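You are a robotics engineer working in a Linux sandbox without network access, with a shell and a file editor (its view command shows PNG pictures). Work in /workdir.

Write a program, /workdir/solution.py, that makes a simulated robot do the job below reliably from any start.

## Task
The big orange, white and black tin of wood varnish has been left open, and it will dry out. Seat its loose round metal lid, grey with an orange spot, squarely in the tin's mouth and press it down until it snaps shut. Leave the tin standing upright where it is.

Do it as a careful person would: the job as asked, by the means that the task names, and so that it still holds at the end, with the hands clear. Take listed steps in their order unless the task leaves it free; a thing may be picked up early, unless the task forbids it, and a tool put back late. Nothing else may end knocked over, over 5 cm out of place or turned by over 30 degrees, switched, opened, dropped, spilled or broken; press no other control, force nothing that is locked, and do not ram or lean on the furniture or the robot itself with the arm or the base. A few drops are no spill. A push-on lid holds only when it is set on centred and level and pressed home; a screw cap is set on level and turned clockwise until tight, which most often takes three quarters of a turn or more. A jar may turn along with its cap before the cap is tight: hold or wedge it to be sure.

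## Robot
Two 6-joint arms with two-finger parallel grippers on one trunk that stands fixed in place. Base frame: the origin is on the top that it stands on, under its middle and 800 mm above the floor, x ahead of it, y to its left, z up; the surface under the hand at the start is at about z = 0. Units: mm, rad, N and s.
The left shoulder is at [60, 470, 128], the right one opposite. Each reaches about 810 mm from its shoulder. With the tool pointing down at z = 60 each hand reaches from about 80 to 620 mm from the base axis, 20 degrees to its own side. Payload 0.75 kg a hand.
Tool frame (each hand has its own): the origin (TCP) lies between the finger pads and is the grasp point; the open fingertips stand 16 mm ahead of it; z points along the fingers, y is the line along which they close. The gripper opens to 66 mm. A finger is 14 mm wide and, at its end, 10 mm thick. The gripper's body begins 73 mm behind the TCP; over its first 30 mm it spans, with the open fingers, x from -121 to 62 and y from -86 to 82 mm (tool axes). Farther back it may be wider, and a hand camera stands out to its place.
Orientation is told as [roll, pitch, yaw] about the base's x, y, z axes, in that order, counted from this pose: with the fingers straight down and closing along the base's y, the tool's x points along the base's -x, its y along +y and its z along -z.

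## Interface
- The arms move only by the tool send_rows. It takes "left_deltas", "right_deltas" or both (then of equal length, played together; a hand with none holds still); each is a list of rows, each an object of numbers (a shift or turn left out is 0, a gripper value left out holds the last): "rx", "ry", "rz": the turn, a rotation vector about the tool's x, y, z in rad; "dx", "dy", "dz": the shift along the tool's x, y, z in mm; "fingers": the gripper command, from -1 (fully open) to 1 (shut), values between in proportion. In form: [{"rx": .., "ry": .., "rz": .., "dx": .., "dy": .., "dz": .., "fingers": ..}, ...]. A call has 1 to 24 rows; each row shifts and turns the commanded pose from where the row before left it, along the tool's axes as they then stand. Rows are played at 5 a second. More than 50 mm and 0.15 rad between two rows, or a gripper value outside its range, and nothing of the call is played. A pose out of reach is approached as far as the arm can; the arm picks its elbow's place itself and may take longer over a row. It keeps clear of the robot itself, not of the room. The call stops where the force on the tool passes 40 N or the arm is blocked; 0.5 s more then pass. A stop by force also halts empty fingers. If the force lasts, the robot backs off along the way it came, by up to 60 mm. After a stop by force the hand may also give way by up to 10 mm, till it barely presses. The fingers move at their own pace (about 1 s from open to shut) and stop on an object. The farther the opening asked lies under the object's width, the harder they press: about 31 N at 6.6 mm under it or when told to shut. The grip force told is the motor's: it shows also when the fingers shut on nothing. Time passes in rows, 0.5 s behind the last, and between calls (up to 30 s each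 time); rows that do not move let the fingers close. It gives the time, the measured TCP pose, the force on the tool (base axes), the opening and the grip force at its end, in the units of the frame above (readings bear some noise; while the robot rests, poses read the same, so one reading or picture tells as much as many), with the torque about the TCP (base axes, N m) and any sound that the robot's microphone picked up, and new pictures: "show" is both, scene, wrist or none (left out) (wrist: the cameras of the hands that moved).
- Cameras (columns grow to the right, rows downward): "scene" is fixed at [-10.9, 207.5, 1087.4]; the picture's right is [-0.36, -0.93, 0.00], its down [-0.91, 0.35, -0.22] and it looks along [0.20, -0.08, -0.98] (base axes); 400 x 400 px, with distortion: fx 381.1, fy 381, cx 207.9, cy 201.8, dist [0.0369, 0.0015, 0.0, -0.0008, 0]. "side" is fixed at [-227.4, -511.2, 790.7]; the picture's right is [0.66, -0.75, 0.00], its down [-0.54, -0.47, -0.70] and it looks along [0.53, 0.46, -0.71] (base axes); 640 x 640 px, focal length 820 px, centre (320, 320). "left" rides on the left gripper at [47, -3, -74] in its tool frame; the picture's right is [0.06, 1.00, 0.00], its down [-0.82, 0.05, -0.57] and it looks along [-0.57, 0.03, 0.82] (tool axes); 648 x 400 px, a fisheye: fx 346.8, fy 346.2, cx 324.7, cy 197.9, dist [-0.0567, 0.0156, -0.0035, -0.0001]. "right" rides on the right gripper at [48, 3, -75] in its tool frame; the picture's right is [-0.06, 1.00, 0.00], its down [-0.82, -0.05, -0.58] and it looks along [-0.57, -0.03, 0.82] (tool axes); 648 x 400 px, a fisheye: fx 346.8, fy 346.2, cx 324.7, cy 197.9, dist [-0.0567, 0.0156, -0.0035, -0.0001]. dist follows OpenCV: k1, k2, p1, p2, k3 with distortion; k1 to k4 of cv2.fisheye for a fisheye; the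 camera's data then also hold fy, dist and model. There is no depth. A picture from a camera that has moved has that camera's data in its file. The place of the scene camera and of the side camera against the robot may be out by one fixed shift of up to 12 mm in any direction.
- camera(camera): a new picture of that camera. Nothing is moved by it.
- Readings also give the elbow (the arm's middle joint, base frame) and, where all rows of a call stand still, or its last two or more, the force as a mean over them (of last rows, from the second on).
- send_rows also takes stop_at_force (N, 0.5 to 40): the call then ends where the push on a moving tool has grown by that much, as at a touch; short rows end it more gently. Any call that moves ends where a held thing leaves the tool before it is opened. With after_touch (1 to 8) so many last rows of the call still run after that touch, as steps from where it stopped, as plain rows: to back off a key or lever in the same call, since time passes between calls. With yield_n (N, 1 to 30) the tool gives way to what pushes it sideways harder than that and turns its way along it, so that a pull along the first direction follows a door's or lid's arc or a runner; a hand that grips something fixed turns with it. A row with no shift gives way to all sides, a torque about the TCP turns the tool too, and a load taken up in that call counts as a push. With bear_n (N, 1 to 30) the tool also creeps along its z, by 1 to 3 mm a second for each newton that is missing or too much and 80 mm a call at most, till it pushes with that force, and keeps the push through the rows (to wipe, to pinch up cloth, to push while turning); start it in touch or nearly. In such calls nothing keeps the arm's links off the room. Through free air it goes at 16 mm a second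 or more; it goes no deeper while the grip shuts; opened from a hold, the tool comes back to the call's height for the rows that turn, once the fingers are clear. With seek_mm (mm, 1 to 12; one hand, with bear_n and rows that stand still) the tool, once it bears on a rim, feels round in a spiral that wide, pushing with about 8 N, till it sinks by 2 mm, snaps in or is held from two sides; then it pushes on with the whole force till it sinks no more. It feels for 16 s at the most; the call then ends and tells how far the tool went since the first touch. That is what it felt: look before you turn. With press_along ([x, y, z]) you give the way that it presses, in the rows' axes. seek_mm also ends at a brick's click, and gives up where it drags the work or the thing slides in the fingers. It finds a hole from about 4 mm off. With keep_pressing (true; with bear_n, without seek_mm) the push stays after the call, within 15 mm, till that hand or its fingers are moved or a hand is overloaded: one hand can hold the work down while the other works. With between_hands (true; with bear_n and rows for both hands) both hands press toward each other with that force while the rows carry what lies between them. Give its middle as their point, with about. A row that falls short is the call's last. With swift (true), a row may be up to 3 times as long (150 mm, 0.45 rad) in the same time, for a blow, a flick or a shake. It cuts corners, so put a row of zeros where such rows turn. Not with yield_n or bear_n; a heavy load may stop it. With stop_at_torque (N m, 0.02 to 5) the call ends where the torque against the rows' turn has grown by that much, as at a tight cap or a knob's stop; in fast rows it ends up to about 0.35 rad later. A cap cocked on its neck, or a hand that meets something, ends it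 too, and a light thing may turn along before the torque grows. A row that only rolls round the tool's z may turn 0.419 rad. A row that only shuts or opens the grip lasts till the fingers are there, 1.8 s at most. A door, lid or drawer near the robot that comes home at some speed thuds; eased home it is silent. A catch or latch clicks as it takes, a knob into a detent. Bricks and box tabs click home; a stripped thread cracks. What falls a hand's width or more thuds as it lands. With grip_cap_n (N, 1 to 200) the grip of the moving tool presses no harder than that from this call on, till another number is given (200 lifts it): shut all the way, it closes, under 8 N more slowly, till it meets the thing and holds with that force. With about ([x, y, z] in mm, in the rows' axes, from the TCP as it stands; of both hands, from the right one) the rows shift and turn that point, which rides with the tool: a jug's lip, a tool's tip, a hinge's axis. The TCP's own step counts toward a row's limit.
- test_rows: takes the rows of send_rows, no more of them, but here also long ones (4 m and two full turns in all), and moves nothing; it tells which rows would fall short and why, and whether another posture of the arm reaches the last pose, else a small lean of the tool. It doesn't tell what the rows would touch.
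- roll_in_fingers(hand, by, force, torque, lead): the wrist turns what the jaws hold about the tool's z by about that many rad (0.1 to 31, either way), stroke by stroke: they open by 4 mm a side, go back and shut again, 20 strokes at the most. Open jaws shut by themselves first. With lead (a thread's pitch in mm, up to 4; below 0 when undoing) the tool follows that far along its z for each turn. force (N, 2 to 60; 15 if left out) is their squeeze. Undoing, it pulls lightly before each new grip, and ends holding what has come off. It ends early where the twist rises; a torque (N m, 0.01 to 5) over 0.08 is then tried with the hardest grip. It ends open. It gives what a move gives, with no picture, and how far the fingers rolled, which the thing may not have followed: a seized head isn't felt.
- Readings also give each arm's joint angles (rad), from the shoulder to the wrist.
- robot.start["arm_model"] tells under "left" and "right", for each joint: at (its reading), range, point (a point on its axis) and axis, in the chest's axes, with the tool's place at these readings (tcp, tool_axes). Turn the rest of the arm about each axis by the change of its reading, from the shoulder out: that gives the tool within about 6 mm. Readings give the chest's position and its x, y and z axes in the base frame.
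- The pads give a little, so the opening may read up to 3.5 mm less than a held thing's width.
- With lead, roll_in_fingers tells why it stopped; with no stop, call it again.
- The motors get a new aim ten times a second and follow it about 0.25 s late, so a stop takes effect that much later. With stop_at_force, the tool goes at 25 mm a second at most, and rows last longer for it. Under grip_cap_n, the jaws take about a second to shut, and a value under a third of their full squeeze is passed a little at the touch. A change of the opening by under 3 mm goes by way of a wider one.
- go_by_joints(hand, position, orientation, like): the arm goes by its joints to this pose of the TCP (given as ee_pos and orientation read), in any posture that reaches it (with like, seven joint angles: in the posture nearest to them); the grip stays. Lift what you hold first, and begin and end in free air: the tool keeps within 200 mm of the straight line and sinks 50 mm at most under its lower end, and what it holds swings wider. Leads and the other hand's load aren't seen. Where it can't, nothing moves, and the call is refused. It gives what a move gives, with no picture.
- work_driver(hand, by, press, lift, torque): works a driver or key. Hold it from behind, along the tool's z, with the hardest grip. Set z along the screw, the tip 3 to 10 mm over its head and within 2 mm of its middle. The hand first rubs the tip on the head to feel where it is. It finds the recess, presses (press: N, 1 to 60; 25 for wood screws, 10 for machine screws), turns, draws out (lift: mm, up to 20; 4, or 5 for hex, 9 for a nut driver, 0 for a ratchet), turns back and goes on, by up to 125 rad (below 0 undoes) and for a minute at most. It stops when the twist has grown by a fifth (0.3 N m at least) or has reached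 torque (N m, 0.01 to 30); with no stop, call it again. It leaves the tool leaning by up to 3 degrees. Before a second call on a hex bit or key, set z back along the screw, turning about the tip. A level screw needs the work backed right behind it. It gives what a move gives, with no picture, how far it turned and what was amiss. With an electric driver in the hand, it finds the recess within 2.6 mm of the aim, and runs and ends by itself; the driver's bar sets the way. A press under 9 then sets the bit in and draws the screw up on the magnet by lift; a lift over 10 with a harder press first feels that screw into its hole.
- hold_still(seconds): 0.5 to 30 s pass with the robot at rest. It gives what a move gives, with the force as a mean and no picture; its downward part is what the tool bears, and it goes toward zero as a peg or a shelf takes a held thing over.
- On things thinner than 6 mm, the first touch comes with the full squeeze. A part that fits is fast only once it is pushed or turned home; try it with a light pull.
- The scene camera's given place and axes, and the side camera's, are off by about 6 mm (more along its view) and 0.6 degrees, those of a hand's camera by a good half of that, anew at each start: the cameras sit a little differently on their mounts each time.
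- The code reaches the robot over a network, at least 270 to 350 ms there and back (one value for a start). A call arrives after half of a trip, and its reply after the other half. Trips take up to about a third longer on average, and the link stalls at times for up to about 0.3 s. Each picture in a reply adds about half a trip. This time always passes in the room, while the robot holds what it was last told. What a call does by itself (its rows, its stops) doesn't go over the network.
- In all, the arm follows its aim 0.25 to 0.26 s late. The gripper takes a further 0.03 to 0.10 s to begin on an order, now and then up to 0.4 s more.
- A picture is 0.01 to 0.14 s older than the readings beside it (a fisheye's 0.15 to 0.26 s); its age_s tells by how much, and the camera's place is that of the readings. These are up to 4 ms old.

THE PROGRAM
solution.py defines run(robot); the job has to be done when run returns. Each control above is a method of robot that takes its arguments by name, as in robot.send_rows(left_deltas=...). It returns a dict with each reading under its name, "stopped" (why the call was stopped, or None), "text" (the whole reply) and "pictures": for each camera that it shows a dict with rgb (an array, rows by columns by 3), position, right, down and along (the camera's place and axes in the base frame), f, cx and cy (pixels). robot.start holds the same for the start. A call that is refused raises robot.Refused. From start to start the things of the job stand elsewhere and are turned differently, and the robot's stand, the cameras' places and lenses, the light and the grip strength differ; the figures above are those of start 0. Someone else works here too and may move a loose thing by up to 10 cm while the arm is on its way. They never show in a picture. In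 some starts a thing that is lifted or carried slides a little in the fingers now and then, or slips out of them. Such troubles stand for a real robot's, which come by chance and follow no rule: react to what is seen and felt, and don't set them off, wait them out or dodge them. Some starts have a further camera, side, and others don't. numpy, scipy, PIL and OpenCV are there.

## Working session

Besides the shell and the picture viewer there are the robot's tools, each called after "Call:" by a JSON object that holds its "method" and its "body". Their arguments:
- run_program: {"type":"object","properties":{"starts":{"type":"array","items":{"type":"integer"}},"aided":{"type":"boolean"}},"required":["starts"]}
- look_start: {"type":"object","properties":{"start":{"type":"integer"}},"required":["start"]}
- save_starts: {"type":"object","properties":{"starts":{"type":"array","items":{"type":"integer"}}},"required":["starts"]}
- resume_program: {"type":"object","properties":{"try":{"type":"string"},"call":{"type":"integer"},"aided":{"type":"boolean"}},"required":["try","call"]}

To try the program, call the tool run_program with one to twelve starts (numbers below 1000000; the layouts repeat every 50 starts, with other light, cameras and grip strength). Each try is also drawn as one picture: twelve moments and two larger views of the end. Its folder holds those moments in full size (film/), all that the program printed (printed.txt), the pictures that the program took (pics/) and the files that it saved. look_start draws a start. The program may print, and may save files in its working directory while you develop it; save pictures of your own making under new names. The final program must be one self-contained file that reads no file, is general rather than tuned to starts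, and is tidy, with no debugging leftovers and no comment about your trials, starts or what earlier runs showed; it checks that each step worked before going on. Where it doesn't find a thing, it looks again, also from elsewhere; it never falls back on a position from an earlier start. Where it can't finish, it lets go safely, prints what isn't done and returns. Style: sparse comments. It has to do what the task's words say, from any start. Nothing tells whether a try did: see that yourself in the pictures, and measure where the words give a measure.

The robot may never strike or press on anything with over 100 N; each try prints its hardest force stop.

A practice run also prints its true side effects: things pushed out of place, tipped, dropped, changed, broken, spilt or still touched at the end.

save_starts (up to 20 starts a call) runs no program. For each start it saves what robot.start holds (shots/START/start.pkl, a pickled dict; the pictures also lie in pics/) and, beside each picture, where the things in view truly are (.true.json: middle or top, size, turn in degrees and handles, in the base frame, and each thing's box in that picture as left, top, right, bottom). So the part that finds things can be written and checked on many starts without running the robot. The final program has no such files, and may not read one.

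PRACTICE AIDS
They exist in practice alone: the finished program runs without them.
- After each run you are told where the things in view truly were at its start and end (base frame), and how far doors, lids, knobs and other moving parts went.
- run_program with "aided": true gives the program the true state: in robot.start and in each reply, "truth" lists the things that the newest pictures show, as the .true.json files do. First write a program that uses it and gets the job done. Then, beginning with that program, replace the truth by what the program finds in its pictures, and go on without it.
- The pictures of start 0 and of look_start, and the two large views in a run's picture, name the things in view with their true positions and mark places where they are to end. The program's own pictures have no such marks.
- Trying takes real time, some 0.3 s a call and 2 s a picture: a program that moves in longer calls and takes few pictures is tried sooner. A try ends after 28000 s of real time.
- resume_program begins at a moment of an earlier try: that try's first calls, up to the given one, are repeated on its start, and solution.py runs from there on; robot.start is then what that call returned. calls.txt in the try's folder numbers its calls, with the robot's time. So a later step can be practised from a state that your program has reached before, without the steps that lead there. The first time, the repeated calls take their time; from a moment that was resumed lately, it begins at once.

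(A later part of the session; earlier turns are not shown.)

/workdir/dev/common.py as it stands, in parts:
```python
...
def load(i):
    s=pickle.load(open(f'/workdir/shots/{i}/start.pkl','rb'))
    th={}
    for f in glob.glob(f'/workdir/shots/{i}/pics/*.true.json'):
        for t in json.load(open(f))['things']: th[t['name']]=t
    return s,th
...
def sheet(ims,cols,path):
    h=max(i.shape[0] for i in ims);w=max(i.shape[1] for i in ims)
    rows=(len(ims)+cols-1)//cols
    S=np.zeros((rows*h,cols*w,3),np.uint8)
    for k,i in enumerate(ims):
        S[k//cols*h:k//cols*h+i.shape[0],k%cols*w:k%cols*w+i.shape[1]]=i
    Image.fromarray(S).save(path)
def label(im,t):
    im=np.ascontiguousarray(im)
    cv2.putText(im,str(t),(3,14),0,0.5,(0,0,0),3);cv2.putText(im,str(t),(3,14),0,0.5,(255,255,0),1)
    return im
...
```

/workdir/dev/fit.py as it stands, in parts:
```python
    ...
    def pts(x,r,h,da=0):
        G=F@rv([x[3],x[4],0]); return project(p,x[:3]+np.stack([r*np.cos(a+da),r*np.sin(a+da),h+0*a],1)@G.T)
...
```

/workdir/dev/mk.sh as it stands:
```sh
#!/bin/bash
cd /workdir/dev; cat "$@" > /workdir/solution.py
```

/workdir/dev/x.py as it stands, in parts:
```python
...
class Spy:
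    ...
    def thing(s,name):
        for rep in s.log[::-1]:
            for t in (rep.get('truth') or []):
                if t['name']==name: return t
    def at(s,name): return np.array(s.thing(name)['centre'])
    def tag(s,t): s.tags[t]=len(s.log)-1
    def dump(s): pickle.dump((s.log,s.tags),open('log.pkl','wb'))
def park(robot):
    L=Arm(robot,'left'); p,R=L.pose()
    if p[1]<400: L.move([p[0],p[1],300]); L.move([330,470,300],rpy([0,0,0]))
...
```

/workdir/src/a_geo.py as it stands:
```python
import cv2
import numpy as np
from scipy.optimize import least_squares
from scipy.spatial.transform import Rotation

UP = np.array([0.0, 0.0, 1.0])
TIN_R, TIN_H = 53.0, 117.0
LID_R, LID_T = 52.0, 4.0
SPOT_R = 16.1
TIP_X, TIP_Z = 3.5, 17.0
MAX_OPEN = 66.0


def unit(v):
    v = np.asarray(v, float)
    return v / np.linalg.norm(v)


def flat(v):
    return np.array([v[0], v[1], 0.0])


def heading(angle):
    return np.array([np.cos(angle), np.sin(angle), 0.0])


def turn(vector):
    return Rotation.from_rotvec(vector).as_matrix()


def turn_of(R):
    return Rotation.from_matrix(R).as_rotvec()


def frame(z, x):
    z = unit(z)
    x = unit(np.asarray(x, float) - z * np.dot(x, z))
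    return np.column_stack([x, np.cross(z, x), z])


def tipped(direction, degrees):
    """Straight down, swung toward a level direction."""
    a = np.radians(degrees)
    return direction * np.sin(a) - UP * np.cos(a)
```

View /workdir/dev/v.png

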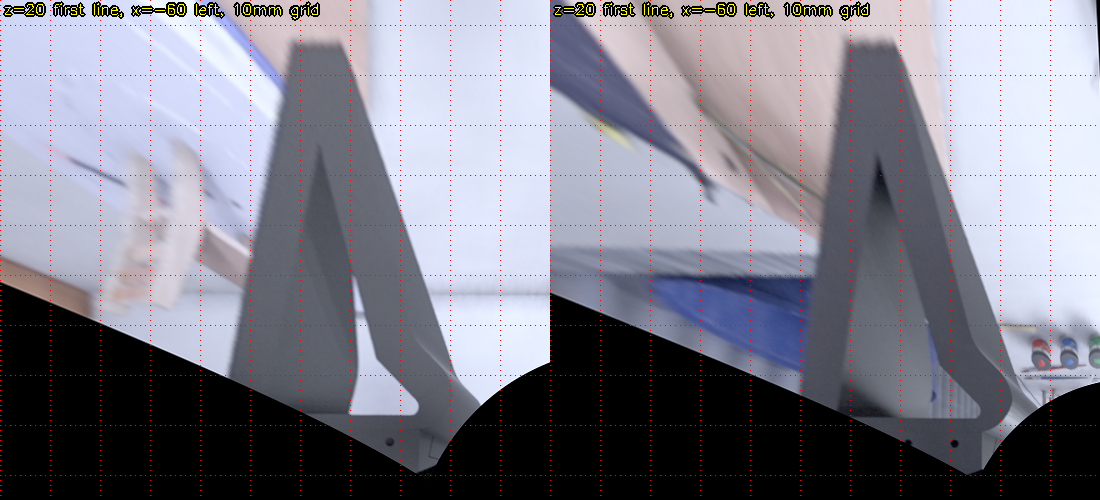

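```bash
cd /workdir
python3 - <<'E'
s=open('/workdir/src/a_geo.py').read()
s=s.replace('''def unit(v):''','''class Setback(Exception):
    """A step did not go as planned; the job goes on from a fresh look."""


def unit(v):''')
s=s.replace('''def turn(vector):''','''def bearing(v):
    return np.arctan2(v[1], v[0])


def apart(a, b):
    return float(np.hypot(a[0] - b[0], a[1] - b[1]))


def turn(vector):''')
open('/workdir/src/a_geo.py','w').write(s)
E
cat > src/b_arm.py <<'E'
def block(xs, ys, zs):
    axes = [np.linspace(a, b, int((b - a) / 25) + 2) for a, b in (xs, ys, zs)]
    return np.stack(np.meshgrid(*axes), -1).reshape(-1, 3)


HAND_BODY = np.vstack([
    block((-38, 38), (-86, 86), (-100, -73)),
    block((35, 62), (-14, 14), (-90, -62)),
    block((-121, -40), (-25, 25), (-140, -85)),
    block((-35, 35), (-35, 35), (-260, -100)),
])


def hand_points(width):
    fingers = [(x, side * y, TIP_Z - d)
               for d in (0, 8, 16, 28, 42, 57, 75) for side in (-1, 1)
               for x in (-2 - 0.17 * d, TIP_X, 9 + 0.33 * d)
               for y in (width / 2, width / 2 + TIP_T + 0.47 * min(d, 57))]
    return np.vstack([fingers, HAND_BODY])


class Arm:
    """One arm: its kinematics, and moves that allow for the lag of its joints."""

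    PLAY = np.array([3.5, 17.5, 9.0, 4.0, 5.0, 4.5]) / 1000
    LOW = np.array([-2.9, -1.55, -1.65, -2.98, 0.15, -2.98])
    HIGH = np.array([2.9, 1.35, 1.25, 2.98, 2.16, 2.98])
    FLANGE = np.array([[0.0, 0, 1], [0, 1, 0], [-1, 0, 0]])

    def __init__(self, robot, side):
        self.robot, self.side, self.reply = robot, side, robot.start
        model = robot.start["arm_model"][side]
        joints = np.array(model["point"])
        self.shoulder = joints[1] + robot.start["chest position"]
        self.upper = np.linalg.norm(joints[3] - joints[1])
        self.fore = np.linalg.norm(joints[5] - joints[3])
        self.hand = np.linalg.norm(model["tcp"] - joints[5])
        self.skew = np.eye(3)  # from the hand's orientation as read to the true one
        self.bias = np.zeros(6)
        self.width = MAX_OPEN
        self.heard = ""
        self.anchor()

    def anchor(self):
        p, R = self.pose()
        self.sent = p, self.skew.T @ R
        self.aim = self.ik(p, R)
        self.slack = np.zeros(6)

    def read(self, name):
        return self.reply[f"{self.side}_{name}"]

    def pose(self):
        R = Rotation.from_euler("xyz", self.read("orientation")).as_matrix()
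        return np.array(self.read("ee_pos"), float), self.skew @ R @ np.diag([-1.0, 1, -1])

    def goal(self):
        return self.fk(self.aim)

    def links(self, q):
        swing = turn([0, 0, q[0]])
        elbow = self.shoulder + swing @ turn([0, q[1], 0])[:, 2] * self.upper
        fore = swing @ turn([0, q[1] + q[2], 0])
        R = fore @ Rotation.from_euler("XYX", q[3:]).as_matrix() @ self.FLANGE
        return elbow, elbow + fore[:, 0] * self.fore, R

    def fk(self, q):
        _, wrist, R = self.links(q)
        return wrist + R[:, 2] * self.hand, self.skew @ R

    def ik(self, p, R):
        a, b, R = self.upper, self.fore, self.skew.T @ R
        w = p - R[:, 2] * self.hand - self.shoulder
        d = np.clip(np.linalg.norm(w), 20, a + b - 0.01)
        q0 = bearing(w)
        q1 = np.arctan2(np.hypot(w[0], w[1]), w[2]) - np.arccos((a * a + d * d - b * b) / (2 * a * d))
        q2 = np.arcsin((a * a + b * b - d * d) / (2 * a * b))
        G = (turn([0, 0, q0]) @ turn([0, q1 + q2, 0])).T @ R @ self.FLANGE.T
        bend = np.arccos(np.clip(G[0, 0], -1, 1))
        return np.array([q0, q1, q2, np.arctan2(G[1, 0], -G[2, 0]), bend, np.arctan2(G[0, 1], G[0, 2])])

    def margin(self, q):
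        return min((q - self.LOW).min(), (self.HIGH - q).min(), q[2] + 1.2)

    def rows_to(self, p, R):
        q = self.ik(p, R)
        self.slack = np.clip(self.slack + (q - self.aim) / 0.0005, -1, 1)
        self.aim = q
        p, R = self.fk(q + self.PLAY * self.slack + self.bias)
        (p0, R0), R = self.sent, self.skew.T @ R
        spin = turn_of(R0.T @ R)
        n = int(max(np.linalg.norm(p - p0) / 49, np.linalg.norm(spin) / 0.148)) + 1
        self.sent = p, R
        rows = []
        for k in range(n):
            step = np.r_[(R0 @ turn(spin * k / n)).T @ (p - p0) / n, spin / n]
            rows.append(dict(zip(("dx", "dy", "dz", "rx", "ry", "rz"), map(float, step))))
        return rows

    def follow(self, poses, width=None, wait=0, touching=False, show=None, **options):
        """Plays poses, one a row. Returns False if the call was stopped."""
        rows = [row for p, R in poses for row in self.rows_to(p, R)]
        rows += [{"dx": 0.0} for _ in range(wait)]
        if width is not None:
            self.width = width
            rows[0]["fingers"] = float(1 - 2 * width / MAX_OPEN)
        self.heard = ""
        while rows:
            part, rows = rows[:24], rows[24:]
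            if show and not rows:
                options["show"] = show
            self.reply = self.robot.send_rows(**{f"{self.side}_deltas": part}, **options)
            self.heard += str(self.reply.get("heard") or "")
            if self.reply["stopped"]:
                self.anchor()
                return False
        if poses and not touching:
            self.bias = np.clip(self.bias + 0.7 * (self.aim - self.ik(*self.pose())), -0.03, 0.03)
        return True

    def line(self, p, R=None, step=30.0, start=None):
        p0, R0 = start or self.goal()
        spin = turn_of(R0.T @ (R0 if R is None else R))
        n = int(max(np.linalg.norm(p - p0) / step, np.linalg.norm(spin) / min(0.12, step / 100))) + 1
        return [(p0 + (p - p0) * k / n, R0 @ turn(spin * k / n)) for k in range(1, n + 1)]

    def sweep(self, p, R, step=30.0, start=None):
        """A straight way for the TCP, with the tool turning the way the joints allow."""
        p0, R0 = start or self.goal()
        q0, q1 = self.ik(p0, R0), self.ik(p, R)
        n = int(max(np.linalg.norm(p - p0) / step, np.linalg.norm(q1 - q0) * 250 / step)) + 1
        return [(p0 + (p - p0) * s, self.fk(q0 + (q1 - q0) * s)[1]) for s in np.linspace(0, 1, n + 1)]

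    def move(self, p, R=None, step=30.0, **options):
        return self.follow(self.line(np.asarray(p, float), R, step), **options)

    def shift(self, by, step=30.0, **options):
        return self.move(self.goal()[0] + by, None, step, **options)

    def grip(self, width, **options):
        rows = int(abs(width - self.read("opening")) / 13) + 3
        return self.follow([], width=width, wait=rows, **options)

    def lag(self):
        return self.goal()[0] - self.pose()[0]

    def give(self):
        """How far the tool stays behind its goal for each newton that it presses down with."""
        elbow, wrist, _ = self.links(self.aim)
        p = self.goal()[0]
        levers = [apart(p, joint) for joint in (self.shoulder, elbow, wrist)]
        return float(np.square(levers) @ (1 / np.array([265e3, 227e3, 37e3])))

    def touch_down(self, reach):
        """Sinks in short steps until the tool rests on something, and makes that its goal."""
        before, enough = self.lag()[2], np.clip(3.5 * self.give(), 1.2, 2.6)
        for _ in range(int(reach / (0.8 * enough))):
            self.shift(-UP * 0.8 * enough, touching=True)
            if self.reply["stopped"] or before - self.lag()[2] > enough:
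                self.aim = self.ik(self.pose()[0], self.goal()[1])
                return True
        return False


E
sed -i 's/^TIP_X, TIP_Z = 3.5, 17.0/TIP_X, TIP_Z, TIP_T = 3.5, 17.0, 8.3/' src/a_geo.py
cat > dev/plan0.py <<'E'
CAM=np.array([48.,3,-75]); SIGHT=np.array([-np.sin(np.radians(15)),0,np.cos(np.radians(15))])
def room(pts,tin):
    d=np.maximum(np.hypot(*(pts[:,:2]-tin[:2]).T)-TIN_R,pts[:,2]-TIN_H-LID_T)
    return d.min()
def pole(pts): return (np.hypot(pts[:,0],pts[:,1])-np.where(pts[:,2]<110,55,30)).min()
def strain(A,poses,w=66):
    c=0; H=hand_points(w); last=None
    for p,R in poses:
        q=A.ik(p,R); m=A.margin(q)
        if m<0 or pole(p+H@R.T)<25 or (last is not None and np.abs(q-last).max()>2): return np.inf
        c=max(c,max(0,.4-m)*5); last=q
    return c+.12*np.linalg.norm(A.ik(*poses[0])-A.aim)
def travel(A,p,R,tin,**o):
    P=A.sweep(p,R,30); H=hand_points(66)
    need=np.array([max(0,150-(a+H@b.T)[:,2].min()) for a,b in P])
    P=[(a+UP*n,b) for (a,b),n in zip(P,need)]
    path=A.line(*P[0])+P[1:]+A.line(p,R,start=P[-1])
    ok=A.follow(path,**o)
    print('  travel',len(path),'minmargin %.2f'%min(A.margin(A.ik(*x)) for x in path),'lag',A.lag(),'t',A.reply['time_s'])
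def viewpose(target,d,dist,roll):
    "camera looks along d at target"
    G=frame(d,heading(roll))@frame(SIGHT,[1,0,0]).T
    return target-unit(d)*dist-G@CAM,G
E
cat > dev/e13.py <<'E'
def run(robot):
    b=robot=Spy(robot); h='right'; park(robot); A=Arm(robot,h); Z=UP; TIN='wood varnish tin'
    tin=flat(b.at(TIN)); robot.camera(camera='scene')
    def go(tag,opts,w=66,show='wrist'):
        cs=[strain(A,[o],w) for o in opts]; k=int(np.argmin(cs))
        if not np.isfinite(cs[k]): print(tag,'none'); return
        travel(A,*opts[k],tin,width=w,wait=2,show=show); b.tag(tag); return opts[k]
    go('first',[viewpose(tin+[40,0,60],-Z,360,r) for r in np.radians(range(0,360,30))],show='both')
    if b.thing('lid') is None: print('no lid'); return b.dump()
    c=b.at('lid'); t=b.thing('lid'); u=unit(flat(tin-c)); v=np.cross(Z,u)
    go('over',[viewpose((tin+flat(c))/2+Z*60,-Z,300,bearing(v)+r) for r in (0,np.pi)])
    for az in (-50,30):
        go(f'obl{az}',[viewpose(tin+Z*70,tipped(-heading(np.radians(az)),35),280,r) for r in np.radians(az+np.array([0,90,180,270]))])
    if c[2]<10:
        o=[]
        for s in (1,-1):
            R=frame(-Z,v*s); o.append((c-u*62+Z*50-R@[3.5,s*0,17]+R[:,0]*10-u*27,R))
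        go('close',o,38)
    elif c[2]>100:
        go('close',[(c*[1,1,0]-u*65+Z*175,frame(-Z,u*s)) for s in (1,-1)])
    else:
        n=-u*np.sin(np.radians(t['tilt']))+Z*np.cos(np.radians(t['tilt'])); up=np.cross(v,n); up*=np.sign(up[2]); o=[]
        for be in np.radians([25,35,45]):
            for s in (1,-1):
                e=v*s*np.cos(be)+up*np.sin(be)
                for f in (1,-1):
                    R=frame(-e,np.cross(n,e)*f); p=c+e*(52+17+45)+n*25
                    if (p+hand_points(30)@R.T)[:,2].min()>55: o.append((p,R))
        go('close',o,30)
    o=[]
    for az in np.radians(range(-120,31,15)):
        z=tipped(-heading(az),72)
        for f in (1,-1):
            R=frame(z,np.cross(Z,z)*f); o.append((tin+heading(az)*60+Z*150-R@[3.5,0,47],R))
    go('lay',o,0,show='both'); print(np.degrees(A.aim),np.degrees(A.read('joint angles')))
    r=robot.test_rows(right_deltas=[{'dz':-100},{'rz':3.}]); print(r['text'][:300])
    b.dump()
E
dev/mk.sh ../src/a_geo.py ../src/b_arm.py x.py plan0.py e13.py; python3 -c "import solution"
```

```text
(no output)
```

Call:
{"method": "run_program", "body": {"starts": [1,4,6,13,16,19,24,25,44,49], "aided": true}}

```text
start 1: the program ran to its end; ended at 40 s after 11 calls; force stops 0; side effects: none; picture: runs/017_start1/film.png
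truly, at the start (base frame, mm): wood varnish tin middle [204.0, -254.0, 59.0], turned -124.0 degrees; plywood offcut middle [410.0, 495.0, 5.0], turned -145.0 degrees; model table middle [310.0, 325.0, 51.0], turned 172.0 degrees; plywood offcut middle [385.0, 550.0, 5.0], turned 160.0 degrees; paint mixing cup middle [260.0, 435.0, 23.0], turned -180.0 degrees; beeswax block middle [275.0, 540.0, 11.0], turned -85.0 degrees; battery charger middle [520.0, 550.0, 14.0], turned -90.0 degrees; model stool middle [480.0, 290.0, 38.0], turned -168.0 degrees; sanding block middle [425.0, 660.0, 15.0], turned -176.0 degrees; sponge middle [275.0, 655.0, 16.0]; battery charger cord middle [574.0, 642.0, 11.0]; charging lead middle [602.0, 310.0, 2.0]; blue art brush middle [430.0, 205.0, 5.0], turned -3.0 degrees; lid middle [201.0, -180.0, 49.0], turned -180.0 degrees; rinsing glass middle [265.0, 205.0, 46.0], turned 180.0 degrees; red art brush middle [425.0, 165.0, 5.0], turned 3.0 degrees
truly, at the end (base frame, mm): wood varnish tin middle [204.0, -254.0, 59.0], turned -124.0 degrees; plywood offcut middle [410.0, 495.0, 5.0], turned -145.0 degrees; model table middle [310.0, 325.0, 51.0], turned 172.0 degrees; lid middle [201.0, -180.0, 49.0], turned -180.0 degrees; plywood offcut middle [385.0, 550.0, 5.0], turned 160.0 degrees; paint mixing cup middle [260.0, 435.0, 23.0], turned -180.0 degrees; beeswax block middle [275.0, 540.0, 11.0], turned -85.0 degrees; battery charger middle [520.0, 550.0, 14.0], turned -90.0 degrees; model stool middle [480.0, 290.0, 38.0], turned -168.0 degrees; sanding block middle [425.0, 660.0, 15.0], turned -176.0 degrees; sponge middle [275.0, 655.0, 16.0]; battery charger cord middle [574.0, 642.0, 11.0]; charging lead middle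 [602.0, 310.0, 2.0]; blue art brush middle [430.0, 205.0, 5.0], turned -3.0 degrees; rinsing glass middle [265.0, 205.0, 46.0], turned 180.0 degrees; red art brush middle [425.0, 165.0, 5.0], turned 3.0 degrees
truly, parts that move: teach arm upper link turns from 0 (shut) to 60 (open) degrees: -0 at the start, -0 to -0 on the way, -0 at the end; teach arm fore link turns from 0 (shut) to 100 (open) degrees: 0 at the start, 0 to 0 on the way, 0 at the end
  travel 17 minmargin 0.19 lag [0.3 0.4 0.6] t 5.2
  travel 38 minmargin 0.42 lag [ 0.7 -1.9  3.2] t 15.1
  travel 12 minmargin 0.47 lag [-1.1  0.5 -0.3] t 19.0
  travel 13 minmargin 0.16 lag [-1.  -1.1  1.4] t 23.0
  travel 29 minmargin 0.16 lag [0.7 2.  1.1] t 31.0
  travel 30 minmargin 0.30 lag [-0.8  1.8  0.9] t 39.5
[-16.9   3.2  40.5  54.8  98.6 -51.6] [-17.6  -8.2   0.  142.1  54.9  98.4 -52.5]
every row is in reach

start 4: the program ran to its end; ended at 35 s after 11 calls; force stops 0; side effects: none; picture: runs/017_start4/film.png
truly, at the start (base frame, mm): wood varnish tin middle [143.0, -152.0, 59.0], turned 91.0 degrees; lid of the green paint middle [270.0, 145.0, 45.0], turned 180.0 degrees; lid middle [267.0, -54.0, 2.0], turned 84.0 degrees; lid of the blue paint middle [350.0, 145.0, 45.0], turned 180.0 degrees; pot of green paint middle [270.0, 145.0, 24.0], turned 180.0 degrees; pot of blue paint middle [350.0, 145.0, 24.0], turned 180.0 degrees; lid of the red paint middle [430.0, 145.0, 45.0], turned 180.0 degrees; red elbow wire middle [557.0, -52.0, 147.0]; pot of red paint middle [430.0, 145.0, 24.0], turned 180.0 degrees; teach arm upper link middle [563.0, -42.0, 127.0], turned to -0.0 degrees (shut 0.0, open 60.0); teach arm fore link middle [554.0, -68.0, 90.0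], turned to 0.0 degrees (shut 0.0, open 100.0); stirring stick middle [480.0, 95.0, 2.0], turned -4.0 degrees; rinsing glass middle [265.0, 255.0, 46.0], turned 180.0 degrees; teach arm hand middle [549.0, -51.0, 38.0], turned to 0.0 degrees (shut 0.0, open 110.0); teach arm swivel middle [587.0, -17.0, 85.0], turned to -0.0 degrees (shut 0.0, open -45.0); small wooden chair middle [627.0, -481.0, 165.0], turned 174.0 degrees
truly, at the end (base frame, mm): wood varnish tin middle [143.0, -152.0, 59.0], turned 91.0 degrees; model table middle [310.0, 375.0, 51.0], turned 172.0 degrees; lid middle [267.0, -54.0, 2.0], turned 84.0 degrees; paint mixing cup middle [260.0, 485.0, 23.0], turned 180.0 degrees; plywood offcut middle [410.0, 545.0, 5.0], turned -145.0 degrees; beeswax block middle [275.0, 590.0, 11.0], turned -85.0 degrees; model stool middle [480.0, 340.0, 38.0], turned -168.0 degrees; rinsing glass middle [265.0, 255.0, 46.0], turned 180.0 degrees; battery charger middle [520.0, 600.0, 14.0], turned -90.0 degrees; sanding block middle [425.0, 710.0, 15.0], turned -176.0 degrees; teach arm fore link middle [554.0, -68.0, 90.0], turned to 0.0 degrees (shut 0.0, open 100.0); blue art brush middle [430.0, 255.0, 5.0], turned -3.0 degrees; red elbow wire middle [557.0, -52.0, 147.0]; teach arm upper link middle [563.0, -42.0, 127.0], turned to -0.0 degrees (shut 0.0, open 60.0); lid of the green paint middle [270.0, 145.0, 45.0], turned 180.0 degrees; teach arm hand middle [549.0, -51.0, 38.0], turned to 0.0 degrees (shut 0.0, open 110.0)
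truly, parts that move: teach arm upper link turns from 0 (shut) to 60 (open) degrees: -0 at the start, -0 to -0 on the way, -0 at the end; teach arm fore link turns from 0 (shut) to 100 (open) degrees: 0 at the start, 0 to 0 on the way, 0 at the end; teach arm hand turns from 0 (shut) to 110 (open) degrees: 0 at the start, 0 to 0 on the way, 0 at the end; teach arm swivel turns from 0 (shut) to -45 (open) degrees: -0 at the start, -0 to -0 on the way, -0 at the end; turntable plate turns from 0 (shut) to 90 (open) degrees: 0 at the start, 0 to 0 on the way, 0 at the end
  travel 22 minmargin 0.30 lag [-0.7 -3.7  4.9] t 11.6
  travel 5 minmargin 0.40 lag [0.1 0.4 2. ] t 14.2
  travel 14 minmargin 0.53 lag [-1.1  1.  -2.8] t 18.4
  travel 17 minmargin 0.10 lag [-1.2 -0.1  3.9] t 23.2
  travel 13 minmargin -0.06 lag [ 0.5  3.1 10. ] t 27.3
  travel 23 minmargin -0.06 lag [-2.7  0.3 -4.3] t 34.4
[ 20.3  15.4  25.5  60.3  95.6 133.6] [ 20.    3.4   0.  126.4  60.4  95.5 133.5]
right hand would fall short: row 2 (row 2: joint 6 at its end (1 is at the shoulder); short by 2.0 mm and 2.269 rad; another posture of the arm reaches the last pose)

start 6: the program ran to its end; ended at 32 s after 9 calls; force stops 0; side effects: none; picture: runs/017_start6/film.png
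truly, at the start (base frame, mm): wood varnish tin middle [158.0, -78.0, 59.0], turned 62.0 degrees; model table middle [310.0, 375.0, 51.0], turned 172.0 degrees; plywood offcut middle [410.0, 545.0, 5.0], turned -145.0 degrees; model stool middle [480.0, 340.0, 38.0], turned -168.0 degrees; paint mixing cup middle [260.0, 485.0, 23.0], turned -180.0 degrees; plywood offcut middle [385.0, 600.0, 5.0], turned 160.0 degrees; beeswax block middle [275.0, 590.0, 11.0], turned -85.0 degrees; battery charger middle [520.0, 600.0, 14.0], turned -90.0 degrees; blue art brush middle [430.0, 255.0, 5.0], turned -3.0 degrees; lid middle [200.0, -105.0, 119.0], turned 180.0 degrees; rinsing glass middle [265.0, 255.0, 46.0], turned 180.0 degrees; sanding block middle [425.0, 710.0, 15.0], turned -176.0 degrees; charging lead middle [602.0, 360.0, 2.0]; sponge middle [275.0, 705.0, 16.0]; red art brush middle [425.0, 215.0, 5.0], turned 3.0 degrees; battery charger cord middle [574.0, 692.0, 11.0]
truly, at the end (base frame, mm): wood varnish tin middle [158.0, -78.0, 59.0], turned 62.0 degrees; lid middle [200.0, -105.0, 119.0], turned 180.0 degrees; model table middle [310.0, 375.0, 51.0], turned 172.0 degrees; plywood offcut middle [410.0, 545.0, 5.0], turned -145.0 degrees; model stool middle [480.0, 340.0, 38.0], turned -168.0 degrees; paint mixing cup middle [260.0, 485.0, 23.0], turned -180.0 degrees; plywood offcut middle [385.0, 600.0, 5.0], turned 160.0 degrees; beeswax block middle [275.0, 590.0, 11.0], turned -85.0 degrees; battery charger middle [520.0, 600.0, 14.0], turned -90.0 degrees; blue art brush middle [430.0, 255.0, 5.0], turned -3.0 degrees; rinsing glass middle [265.0, 255.0, 46.0], turned 180.0 degrees; sanding block middle [425.0, 710.0, 15.0], turned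 -176.0 degrees; charging lead middle [602.0, 360.0, 2.0]; lid of the green paint middle [270.0, 145.0, 45.0], turned 180.0 degrees; sponge middle [275.0, 705.0, 16.0]; red art brush middle [425.0, 215.0, 5.0], turned 3.0 degrees
truly, parts that move: teach arm fore link turns from 0 (shut) to 100 (open) degrees: 0 at the start, 0 to 0 on the way, 0 at the end
  travel 17 minmargin 0.27 lag [ 0.2 -2.1  3.9] t 5.0
  travel 45 minmargin 0.18 lag [-0.4  1.5  1.3] t 16.4
  travel 16 minmargin 0.18 lag [-1.9 -0.1  1.9] t 21.2
obl30 none
  travel 6 minmargin 0.66 lag [-1.1 -1.3  1.6] t 23.8
  travel 17 minmargin 0.49 lag [-1.4  1.  -0.3] t 31.4
[ 31.1  23.5  13.8  67.4  89.7 -39.5] [ 30.8  12.1   0.  115.2  67.3  89.5 -39.5]
every row is in reach

start 13: the program ran to its end; ended at 43 s after 11 calls; force stops 0; side effects: none; picture: runs/017_start13/film.png
truly, at the start (base frame, mm): wood varnish tin middle [131.0, -101.0, 59.0], turned -42.0 degrees; model table middle [310.0, 325.0, 51.0], turned 172.0 degrees; plywood offcut middle [410.0, 495.0, 5.0], turned -145.0 degrees; plywood offcut middle [385.0, 550.0, 5.0], turned 160.0 degrees; paint mixing cup middle [260.0, 435.0, 23.0], turned 180.0 degrees; model stool middle [480.0, 290.0, 38.0], turned -168.0 degrees; small wooden chair middle [627.0, -531.0, 165.0], turned 174.0 degrees; beeswax block middle [275.0, 540.0, 11.0], turned -85.0 degrees; battery charger middle [520.0, 550.0, 14.0], turned -90.0 degrees; sanding block middle [425.0, 660.0, 15.0], turned -176.0 degrees; sponge middle [275.0, 655.0, 16.0]; turntable plate middle [623.0, -541.0, 72.0], turned to 0.0 degrees (shut 0.0, open 90.0); battery charger plug middle [628.0, 665.0, 78.0], turned -90.0 degrees; battery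 charger cord middle [574.0, 642.0, 11.0]; charging lead middle [603.0, 310.0, 2.0]; rinsing glass middle [265.0, 205.0, 46.0], turned 180.0 degrees
truly, at the end (base frame, mm): wood varnish tin middle [131.0, -101.0, 59.0], turned -42.0 degrees; lid middle [169.0, -155.0, 50.0], turned -155.0 degrees; lid of the green paint middle [270.0, 95.0, 45.0], turned 180.0 degrees; model table middle [310.0, 325.0, 51.0], turned 172.0 degrees; pot of green paint middle [270.0, 95.0, 24.0], turned 180.0 degrees; lid of the blue paint middle [350.0, 95.0, 45.0], turned 180.0 degrees; plywood offcut middle [410.0, 495.0, 5.0], turned -145.0 degrees; pot of blue paint middle [350.0, 95.0, 24.0], turned 180.0 degrees; plywood offcut middle [385.0, 550.0, 5.0], turned 160.0 degrees; paint mixing cup middle [260.0, 435.0, 23.0], turned 180.0 degrees; model stool middle [480.0, 290.0, 38.0], turned -168.0 degrees; beeswax block middle [275.0, 540.0, 11.0], turned -85.0 degrees; battery charger middle [520.0, 550.0, 14.0], turned -90.0 degrees; lid of the red paint middle [430.0, 95.0, 45.0], turned 180.0 degrees; red wrist wire middle [540.0, -106.0, 48.0]; teach arm fore link middle [554.0, -118.0, 90.0], turned to 0.0 degrees (shut 0.0, open 100.0)
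truly, parts that move: turntable plate turns from 0 (shut) to 90 (open) degrees: 0 at the start, 0 to 0 on the way, 0 at the end; teach arm fore link turns from 0 (shut) to 100 (open) degrees: 0 at the start, 0 to 0 on the way, 0 at the end
  travel 22 minmargin 0.33 lag [-1.2 -2.8  7.7] t 6.1
  travel 40 minmargin 0.41 lag [ 1.4  0.2 -0.1] t 16.5
  travel 13 minmargin 0.63 lag [-1.1  1.7 -4.5] t 20.7
  travel 17 minmargin 0.05 lag [-1.4 -0.8  5.7] t 25.5
  travel 26 minmargin 0.05 lag [-0.7  1.5  0.2] t 33.0
  travel 27 minmargin 0.21 lag [-5.2 -2.9 -0.4] t 42.6
[ 34.4  29.3   4.9  60.4  99.6 -40.9] [ 34.2  17.9   0.  105.6  60.6  98.6 -40.8]
every row is in reach

start 16: the program ran to its end; ended at 35 s after 10 calls; force stops 0; side effects: none; picture: runs/017_start16/film.png
truly, at the start (base frame, mm): wood varnish tin middle [145.0, -128.0, 59.0], turned -155.0 degrees; model table middle [310.0, 325.0, 51.0], turned 172.0 degrees; plywood offcut middle [410.0, 495.0, 5.0], turned -145.0 degrees; plywood offcut middle [385.0, 550.0, 5.0], turned 160.0 degrees; paint mixing cup middle [260.0, 435.0, 23.0], turned 180.0 degrees; model stool middle [480.0, 290.0, 38.0], turned -168.0 degrees; beeswax block middle [275.0, 540.0, 11.0], turned -85.0 degrees; battery charger middle [520.0, 550.0, 14.0], turned -90.0 degrees; lid middle [260.0, -211.0, 2.0], turned -68.0 degrees; sanding block middle [425.0, 660.0, 15.0], turned -176.0 degrees; sponge middle [275.0, 655.0, 16.0]; battery charger plug middle [628.0, 665.0, 78.0], turned -90.0 degrees; battery charger cord middle [574.0, 642.0, 11.0]; charging lead middle [603.0, 310.0, 2.0]; blue art brush middle [430.0, 205.0, 5.0], turned -3.0 degrees; rinsing glass middle [265.0, 205.0,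 46.0], turned 180.0 degrees
truly, at the end (base frame, mm): wood varnish tin middle [145.0, -128.0, 59.0], turned -155.0 degrees; lid middle [260.0, -211.0, 2.0], turned -68.0 degrees; model table middle [310.0, 325.0, 51.0], turned 172.0 degrees; plywood offcut middle [410.0, 495.0, 5.0], turned -145.0 degrees; plywood offcut middle [385.0, 550.0, 5.0], turned 160.0 degrees; paint mixing cup middle [260.0, 435.0, 23.0], turned 180.0 degrees; model stool middle [480.0, 290.0, 38.0], turned -168.0 degrees; beeswax block middle [275.0, 540.0, 11.0], turned -85.0 degrees; battery charger middle [520.0, 550.0, 14.0], turned -90.0 degrees; lid of the green paint middle [270.0, 95.0, 45.0], turned 180.0 degrees; pot of green paint middle [270.0, 95.0, 24.0], turned 180.0 degrees; sanding block middle [425.0, 660.0, 15.0], turned -176.0 degrees; lid of the blue paint middle [350.0, 95.0, 45.0], turned 180.0 degrees; sponge middle [275.0, 655.0, 16.0]; pot of blue paint middle [350.0, 95.0, 24.0], turned 180.0 degrees; red wrist wire middle [540.0, -106.0, 48.0]
truly, parts that move: teach arm fore link turns from 0 (shut) to 100 (open) degrees: 0 at the start, 0 to 0 on the way, 0 at the end; teach arm upper link turns from 0 (shut) to 60 (open) degrees: -0 at the start, -0 to -0 on the way, -0 at the end; teach arm hand turns from 0 (shut) to 110 (open) degrees: 0 at the start, 0 to 0 on the way, 0 at the end; teach arm swivel turns from 0 (shut) to -45 (open) degrees: -0 at the start, -0 to -0 on the way, -0 at the end
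  travel 18 minmargin 0.39 lag [-0.9 -1.6  3.5] t 5.3
  travel 19 minmargin 0.14 lag [-0.5 -0.7  0.5] t 10.7
  travel 10 minmargin 0.14 lag [-0.4 -0.8 -0.5] t 14.1
  travel 24 minmargin 0.10 lag [-0.7 -0.4  3. ] t 21.1
  travel 28 minmargin 0.10 lag [ 1.6  2.9 -2.8] t 28.9
  travel 18 minmargin 0.47 lag [-2.6 -2.2  0.7] t 34.0
[ 24.7  18.2  21.7  63.3  93.1 -43.9] [ 24.8   7.1   0.  122.6  63.5  92.5 -43.7]
every row is in reach

start 19: the program ran to its end; ended at 30 s after 9 calls; force stops 0; side effects: none; picture: runs/017_start19/film.png
truly, at the start (base frame, mm): wood varnish tin middle [60.0, -211.0, 59.0], turned -141.0 degrees; plywood offcut middle [410.0, 445.0, 5.0], turned -145.0 degrees; plywood offcut middle [385.0, 500.0, 5.0], turned 160.0 degrees; beeswax block middle [275.0, 490.0, 11.0], turned -85.0 degrees; battery charger middle [520.0, 500.0, 14.0], turned -90.0 degrees; sanding block middle [425.0, 610.0, 15.0], turned -176.0 degrees; paint mixing cup middle [260.0, 385.0, 23.0], turned 180.0 degrees; model table middle [310.0, 275.0, 51.0], turned 172.0 degrees; sponge middle [275.0, 605.0, 16.0]; model stool middle [480.0, 240.0, 38.0], turned -168.0 degrees; battery charger cord middle [574.0, 592.0, 11.0]; battery charger plug middle [628.0, 615.0, 78.0], turned -90.0 degrees; charging lead middle [603.0, 260.0, 2.0]; blue art brush middle [430.0, 155.0, 5.0], turned -3.0 degrees; rinsing glass middle [265.0, 155.0, 46.0], turned 180.0 degrees; small wooden chair middle [627.0, -581.0, 165.0], turned 174.0 degrees
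truly, at the end (base frame, mm): wood varnish tin middle [60.0, -211.0, 59.0], turned -141.0 degrees; lid middle [200.0, -205.0, 2.0], turned 180.0 degrees; plywood offcut middle [410.0, 445.0, 5.0], turned -145.0 degrees; plywood offcut middle [385.0, 500.0, 5.0], turned 160.0 degrees; beeswax block middle [275.0, 490.0, 11.0], turned -85.0 degrees; battery charger middle [520.0, 500.0, 14.0], turned -90.0 degrees; sanding block middle [425.0, 610.0, 15.0], turned -176.0 degrees; paint mixing cup middle [260.0, 385.0, 23.0], turned 180.0 degrees; model table middle [310.0, 275.0, 51.0], turned 172.0 degrees; sponge middle [275.0, 605.0, 16.0]; model stool middle [480.0, 240.0, 38.0], turned -168.0 degrees; battery charger cord middle [574.0, 592.0, 11.0]; battery charger plug middle [628.0, 615.0, 78.0], turned -90.0 degrees; charging lead middle [603.0, 260.0, 2.0]; blue art brush middle [430.0, 155.0, 5.0], turned -3.0 degrees; lid of the green paint middle [270.0, 45.0, 45.0], turned 180.0 degrees
truly, parts that move: teach arm hand turns from 0 (shut) to 110 (open) degrees: 0 at the start, 0 to 0 on the way, 0 at the end
  travel 23 minmargin 0.23 lag [ 0.8 -3.   3.8] t 7.0
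  travel 7 minmargin 0.24 lag [ 0.3  2.3 -1.4] t 9.9
  travel 20 minmargin 0.24 lag [-0.6  0.4 -2.5] t 15.3
  travel 16 minmargin 0.26 lag [-2.  -1.7  6.1] t 19.9
  travel 15 minmargin 0.26 lag [-1.1  2.6  3. ] t 24.3
  travel 19 minmargin 0.33 lag [-1.8 -0.4 -1.3] t 29.5
[ 13.2  -1.   44.8  54.8  98.5 128.3] [ 13.1 -12.3   0.  145.7  55.   98.5 127.9]
right hand would fall short: row 2 (row 2: joint 6 at its end (1 is at the shoulder); short by 2.0 mm and 2.112 rad; another posture of the arm reaches the last pose)

start 24: the program ran to its end; ended at 38 s after 10 calls; force stops 0; side effects: none; picture: runs/017_start24/film.png
truly, at the start (base frame, mm): wood varnish tin middle [197.0, -225.0, 59.0], turned 13.0 degrees; model table middle [310.0, 375.0, 51.0], turned 172.0 degrees; model stool middle [480.0, 340.0, 38.0], turned -168.0 degrees; plywood offcut middle [410.0, 545.0, 5.0], turned -145.0 degrees; paint mixing cup middle [260.0, 485.0, 23.0], turned -180.0 degrees; plywood offcut middle [385.0, 600.0, 5.0], turned 160.0 degrees; beeswax block middle [275.0, 590.0, 11.0], turned -85.0 degrees; battery charger middle [520.0, 600.0, 14.0], turned -90.0 degrees; small wooden chair middle [627.0, -481.0, 165.0], turned 174.0 degrees; blue art brush middle [430.0, 255.0, 5.0], turned -3.0 degrees; rinsing glass middle [265.0, 255.0, 46.0], turned 180.0 degrees; sanding block middle [425.0, 710.0, 15.0], turned -176.0 degrees; charging lead middle [602.0, 360.0, 2.0]; sponge middle [275.0, 705.0, 16.0]; red art brush middle [425.0, 215.0, 5.0], turned 3.0 degrees; turntable plate middle [624.0, -491.0, 72.0], turned to 0.0 degrees (shut 0.0, open 90.0)
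truly, at the end (base frame, mm): wood varnish tin middle [197.0, -225.0, 59.0], turned 13.0 degrees; model table middle [310.0, 375.0, 51.0], turned 172.0 degrees; lid middle [200.0, -105.0, 2.0], turned 180.0 degrees; model stool middle [480.0, 340.0, 38.0], turned -168.0 degrees; plywood offcut middle [410.0, 545.0, 5.0], turned -145.0 degrees; paint mixing cup middle [260.0, 485.0, 23.0], turned -180.0 degrees; plywood offcut middle [385.0, 600.0, 5.0], turned 160.0 degrees; beeswax block middle [275.0, 590.0, 11.0], turned -85.0 degrees; battery charger middle [520.0, 600.0, 14.0], turned -90.0 degrees; blue art brush middle [430.0, 255.0, 5.0], turned -3.0 degrees; rinsing glass middle [265.0, 255.0, 46.0], turned 180.0 degrees; sanding block middle [425.0, 710.0, 15.0], turned -176.0 degrees; charging lead middle [602.0, 360.0, 2.0]; sponge middle [275.0, 705.0, 16.0]; red art brush middle [425.0, 215.0, 5.0], turned 3.0 degrees; battery charger plug middle [628.0, 715.0, 78.0], turned -90.0 degrees
truly, parts that move: turntable plate turns from 0 (shut) to 90 (open) degrees: 0 at the start, 0 to 0 on the way, 0 at the end; teach arm fore link turns from 0 (shut) to 100 (open) degrees: 0 at the start, 0 to 0 on the way, 0 at the end; teach arm upper link turns from 0 (shut) to 60 (open) degrees: -0 at the start, -0 to -0 on the way, -0 at the end
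  travel 22 minmargin 0.41 lag [-0.3 -4.1  3.2] t 6.0
  travel 38 minmargin 0.44 lag [-2.   1.7  4.8] t 16.2
  travel 12 minmargin 0.49 lag [-0.3  0.4 -4.1] t 20.0
  travel 14 minmargin 0.17 lag [-0.9  0.3  1.6] t 24.2
  travel 16 minmargin 0.17 lag [-1.5  0.6  5. ] t 28.9
  travel 25 minmargin 0.33 lag [-0.5 -0.3 -2.6] t 37.6
[ -1.7  12.1  29.9  55.1  99.5 -50.1] [ -1.9   0.2   0.  131.2  55.6  99.3 -50.3]
every row is in reach

start 25: the program ran to its end; ended at 30 s after 8 calls; force stops 0; side effects: none; picture: runs/017_start25/film.png
truly, at the start (base frame, mm): wood varnish tin middle [115.0, -180.0, 59.0], turned -104.0 degrees; plywood offcut middle [410.0, 445.0, 5.0], turned -145.0 degrees; plywood offcut middle [385.0, 500.0, 5.0], turned 160.0 degrees; battery charger middle [520.0, 500.0, 14.0], turned -90.0 degrees; beeswax block middle [275.0, 490.0, 11.0], turned -85.0 degrees; model table middle [310.0, 275.0, 51.0], turned 172.0 degrees; sanding block middle [425.0, 610.0, 15.0], turned -176.0 degrees; paint mixing cup middle [260.0, 385.0, 23.0], turned -180.0 degrees; sponge middle [275.0, 605.0, 16.0]; model stool middle [480.0, 240.0, 38.0], turned -168.0 degrees; battery charger plug middle [628.0, 615.0, 78.0], turned -90.0 degrees; battery charger cord middle [574.0, 592.0, 11.0]; lid middle [176.0, -167.0, 51.0], turned 127.0 degrees; charging lead middle [602.0, 260.0, 2.0]; small wooden chair middle [627.0, -581.0, 165.0], turned 174.0 degrees; teach arm fore link middle [554.0, -167.0, 90.0], turned to 0.0 degrees (shut 0.0, open 100.0)
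truly, at the end (base frame, mm): wood varnish tin middle [115.0, -180.0, 59.0], turned -104.0 degrees; lid middle [176.0, -167.0, 51.0], turned 127.0 degrees; plywood offcut middle [410.0, 445.0, 5.0], turned -145.0 degrees; plywood offcut middle [385.0, 500.0, 5.0], turned 160.0 degrees; battery charger middle [520.0, 500.0, 14.0], turned -90.0 degrees; beeswax block middle [275.0, 490.0, 11.0], turned -85.0 degrees; model table middle [310.0, 275.0, 51.0], turned 172.0 degrees; sanding block middle [425.0, 610.0, 15.0], turned -176.0 degrees; paint mixing cup middle [260.0, 385.0, 23.0], turned -180.0 degrees; sponge middle [275.0, 605.0, 16.0]; model stool middle [480.0, 240.0, 38.0], turned -168.0 degrees; battery charger plug middle [628.0, 615.0, 78.0], turned -90.0 degrees; battery charger cord middle [574.0, 592.0, 11.0]; lid of the green paint middle [270.0, 45.0, 45.0], turned 180.0 degrees; pot of green paint middle [270.0, 45.0, 24.0], turned 180.0 degrees; lid of the blue paint middle [350.0, 45.0, 45.0], turned 180.0 degrees
truly, parts that move: teach arm fore link turns from 0 (shut) to 100 (open) degrees: 0 at the start, 0 to 0 on the way, 0 at the end
  travel 20 minmargin 0.40 lag [ 0.5 -1.4  4.3] t 5.7
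  travel 7 minmargin 0.40 lag [-1.   0.3 -1.4] t 8.6
  travel 18 minmargin 0.47 lag [-2.1 -0.2 -1.5] t 13.6
  travel 16 minmargin 0.17 lag [-1.5 -0.   2.1] t 18.2
  travel 21 minmargin 0.17 lag [-1.2  1.1  0. ] t 23.8
  travel 16 minmargin 0.44 lag [-0.5 -0.1 -1.2] t 28.9
[  9.4  -2.8  46.5  63.   91.6 132.6] [  9.3 -14.4   0.  147.8  63.2  91.5 132.7]
right hand would fall short: row 2 (row 2: joint 6 at its end (1 is at the shoulder); short by 1.0 mm and 2.199 rad; another posture of the arm reaches the last pose)

start 44: the program ran to its end; ended at 38 s after 10 calls; force stops 0; side effects: none; picture: runs/017_start44/film.png
truly, at the start (base frame, mm): wood varnish tin middle [198.0, -147.0, 59.0], turned -131.0 degrees; model table middle [310.0, 325.0, 51.0], turned 172.0 degrees; plywood offcut middle [410.0, 495.0, 5.0], turned -145.0 degrees; plywood offcut middle [385.0, 550.0, 5.0], turned 160.0 degrees; paint mixing cup middle [260.0, 435.0, 23.0], turned -180.0 degrees; beeswax block middle [275.0, 540.0, 11.0], turned -85.0 degrees; model stool middle [480.0, 290.0, 38.0], turned -168.0 degrees; battery charger middle [520.0, 550.0, 14.0], turned -90.0 degrees; sanding block middle [425.0, 660.0, 15.0], turned -176.0 degrees; small wooden chair middle [627.0, -531.0, 165.0], turned 174.0 degrees; sponge middle [275.0, 655.0, 16.0]; turntable plate middle [624.0, -541.0, 72.0], turned to 0.0 degrees (shut 0.0, open 90.0); lid middle [200.0, -155.0, 119.0], turned -180.0 degrees; charging lead middle [602.0, 310.0, 2.0]; blue art brush middle [430.0, 205.0, 5.0], turned -3.0 degrees; rinsing glass middle [265.0, 205.0, 46.0], turned 180.0 degrees
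truly, at the end (base frame, mm): wood varnish tin middle [198.0, -147.0, 59.0], turned -131.0 degrees; lid middle [200.0, -155.0, 119.0], turned -180.0 degrees; model table middle [310.0, 325.0, 51.0], turned 172.0 degrees; plywood offcut middle [410.0, 495.0, 5.0], turned -145.0 degrees; plywood offcut middle [385.0, 550.0, 5.0], turned 160.0 degrees; paint mixing cup middle [260.0, 435.0, 23.0], turned -180.0 degrees; beeswax block middle [275.0, 540.0, 11.0], turned -85.0 degrees; model stool middle [480.0, 290.0, 38.0], turned -168.0 degrees; battery charger middle [520.0, 550.0, 14.0], turned -90.0 degrees; teach arm fore link middle [554.0, -117.0, 90.0], turned to 0.0 degrees (shut 0.0, open 100.0); red wrist wire middle [540.0, -106.0, 48.0]; sanding block middle [425.0, 660.0, 15.0], turned -176.0 degrees; teach arm upper link middle [563.0, -92.0, 127.0], turned to -0.0 degrees (shut 0.0, open 60.0); teach arm hand middle [549.0, -101.0, 38.0], turned to 0.0 degrees (shut 0.0, open 110.0); sponge middle [275.0, 655.0, 16.0]; lid of the green paint middle [270.0, 95.0, 45.0], turned 180.0 degrees
truly, parts that move: turntable plate turns from 0 (shut) to 90 (open) degrees: 0 at the start, 0 to 0 on the way, 0 at the end; teach arm fore link turns from 0 (shut) to 100 (open) degrees: 0 at the start, 0 to 0 on the way, 0 at the end; teach arm upper link turns from 0 (shut) to 60 (open) degrees: -0 at the start, -0 to -0 on the way, -0 at the end; teach arm hand turns from 0 (shut) to 110 (open) degrees: 0 at the start, 0 to 0 on the way, 0 at the end
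  travel 25 minmargin 0.43 lag [-0.8 -2.4  4.6] t 7.5
  travel 41 minmargin 0.43 lag [1.3 1.  0.4] t 18.2
  travel 11 minmargin 0.56 lag [-2.1  1.   0.9] t 22.0
  travel 16 minmargin 0.04 lag [-1.8 -1.6  3.6] t 26.7
  travel 22 minmargin 0.04 lag [ 1.3  1.7 -2.7] t 32.6
  travel 15 minmargin 0.36 lag [-4.7  1.1 -1.8] t 37.2
[ 18.5  24.7  12.2  59.5  98.9 -43.5] [ 17.9  13.5   0.  113.   60.   98.9 -43.5]
every row is in reach

start 49: the program ran to its end; ended at 39 s after 10 calls; force stops 0; side effects: none; picture: runs/017_start49/film.png
truly, at the start (base frame, mm): wood varnish tin middle [159.0, -73.0, 59.0], turned -170.0 degrees; model table middle [310.0, 425.0, 51.0], turned 172.0 degrees; model stool middle [480.0, 390.0, 38.0], turned -168.0 degrees; small wooden chair middle [627.0, -431.0, 165.0], turned 174.0 degrees; paint mixing cup middle [260.0, 535.0, 23.0], turned 180.0 degrees; plywood offcut middle [410.0, 595.0, 5.0], turned -145.0 degrees; blue art brush middle [430.0, 305.0, 5.0], turned -3.0 degrees; rinsing glass middle [265.0, 305.0, 46.0], turned 180.0 degrees; plywood offcut middle [385.0, 650.0, 5.0], turned 160.0 degrees; turntable plate middle [623.0, -441.0, 72.0], turned to 0.0 degrees (shut 0.0, open 90.0); beeswax block middle [275.0, 640.0, 11.0], turned -85.0 degrees; red art brush middle [425.0, 265.0, 5.0], turned 3.0 degrees; battery charger middle [520.0, 650.0, 14.0], turned -90.0 degrees; charging lead middle [603.0, 410.0, 2.0]; lid of the red paint middle [430.0, 195.0, 45.0], turned 180.0 degrees; lid of the blue paint middle [350.0, 195.0, 45.0], turned 180.0 degrees
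truly, at the end (base frame, mm): wood varnish tin middle [159.0, -73.0, 59.0], turned -170.0 degrees; lid middle [200.0, -55.0, 119.0], turned 180.0 degrees; model table middle [310.0, 425.0, 51.0], turned 172.0 degrees; model stool middle [480.0, 390.0, 38.0], turned -168.0 degrees; paint mixing cup middle [260.0, 535.0, 23.0], turned 180.0 degrees; plywood offcut middle [410.0, 595.0, 5.0], turned -145.0 degrees; blue art brush middle [430.0, 305.0, 5.0], turned -3.0 degrees; rinsing glass middle [265.0, 305.0, 46.0], turned 180.0 degrees; plywood offcut middle [385.0, 650.0, 5.0], turned 160.0 degrees; beeswax block middle [275.0, 640.0, 11.0], turned -85.0 degrees; teach arm fore link middle [554.0, -18.0, 90.0], turned to 0.0 degrees (shut 0.0, open 100.0); red art brush middle [425.0, 265.0, 5.0], turned 3.0 degrees; battery charger middle [520.0, 650.0, 14.0], turned -90.0 degrees; red wrist wire middle [540.0, -6.0, 48.0]; charging lead middle [603.0, 410.0, 2.0]; teach arm upper link middle [563.0, 8.0, 127.0], turned to -0.0 degrees (shut 0.0, open 60.0)
truly, parts that move: turntable plate turns from 0 (shut) to 90 (open) degrees: 0 at the start, 0 to 0 on the way, 0 at the end; teach arm fore link turns from 0 (shut) to 100 (open) degrees: 0 at the start, 0 to 0 on the way, 0 at the end; teach arm upper link turns from 0 (shut) to 60 (open) degrees: -0 at the start, -0 to -0 on the way, -0 at the end
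  travel 26 minmargin 0.40 lag [ 1.7 -4.3  6.5] t 13.4
  travel 42 minmargin 0.40 lag [-0.8  0.2 -0.1] t 24.2
  travel 15 minmargin 0.61 lag [-1.9  0.3 -3. ] t 28.6
obl30 none
  travel 15 minmargin 0.55 lag [ 1.  -0.4  6.3] t 33.0
  travel 19 minmargin 0.32 lag [-3.2  1.  -2.7] t 38.2
[ 35.4  35.4  -5.2  61.6 100.8 -36.9] [ 34.9  23.9   0.   95.9  61.8 100.8 -37. ]
every row is in reach
```

```bash
cd /workdir/dev; cat >> common.py <<'E'
def runlog(r):
    log,tags=pickle.load(open(f'/workdir/runs/{r}/log.pkl','rb')); return log,tags
def truth(log,name,upto=None):
    for rep in log[:upto][::-1]:
        for t in rep.get('truth') or []:
            if t['name']==name: return t
E
cat > l4.py <<'E'
from common import *
ims=[]
for s in (1,4,13,44):
    log,tags=runlog(f'017_start{s}')
    for t in ('over','obl-50','close','lay'):
        ims.append(label(cv2.resize(log[tags[t]]['pictures']['right']['rgb'],None,fx=.72,fy=.72,interpolation=cv2.INTER_AREA),f'{s} {t}'))
sheet(ims,4,'v.png')
E
rm -f v.png; python3 l4.py
```

```text
(no output)
```

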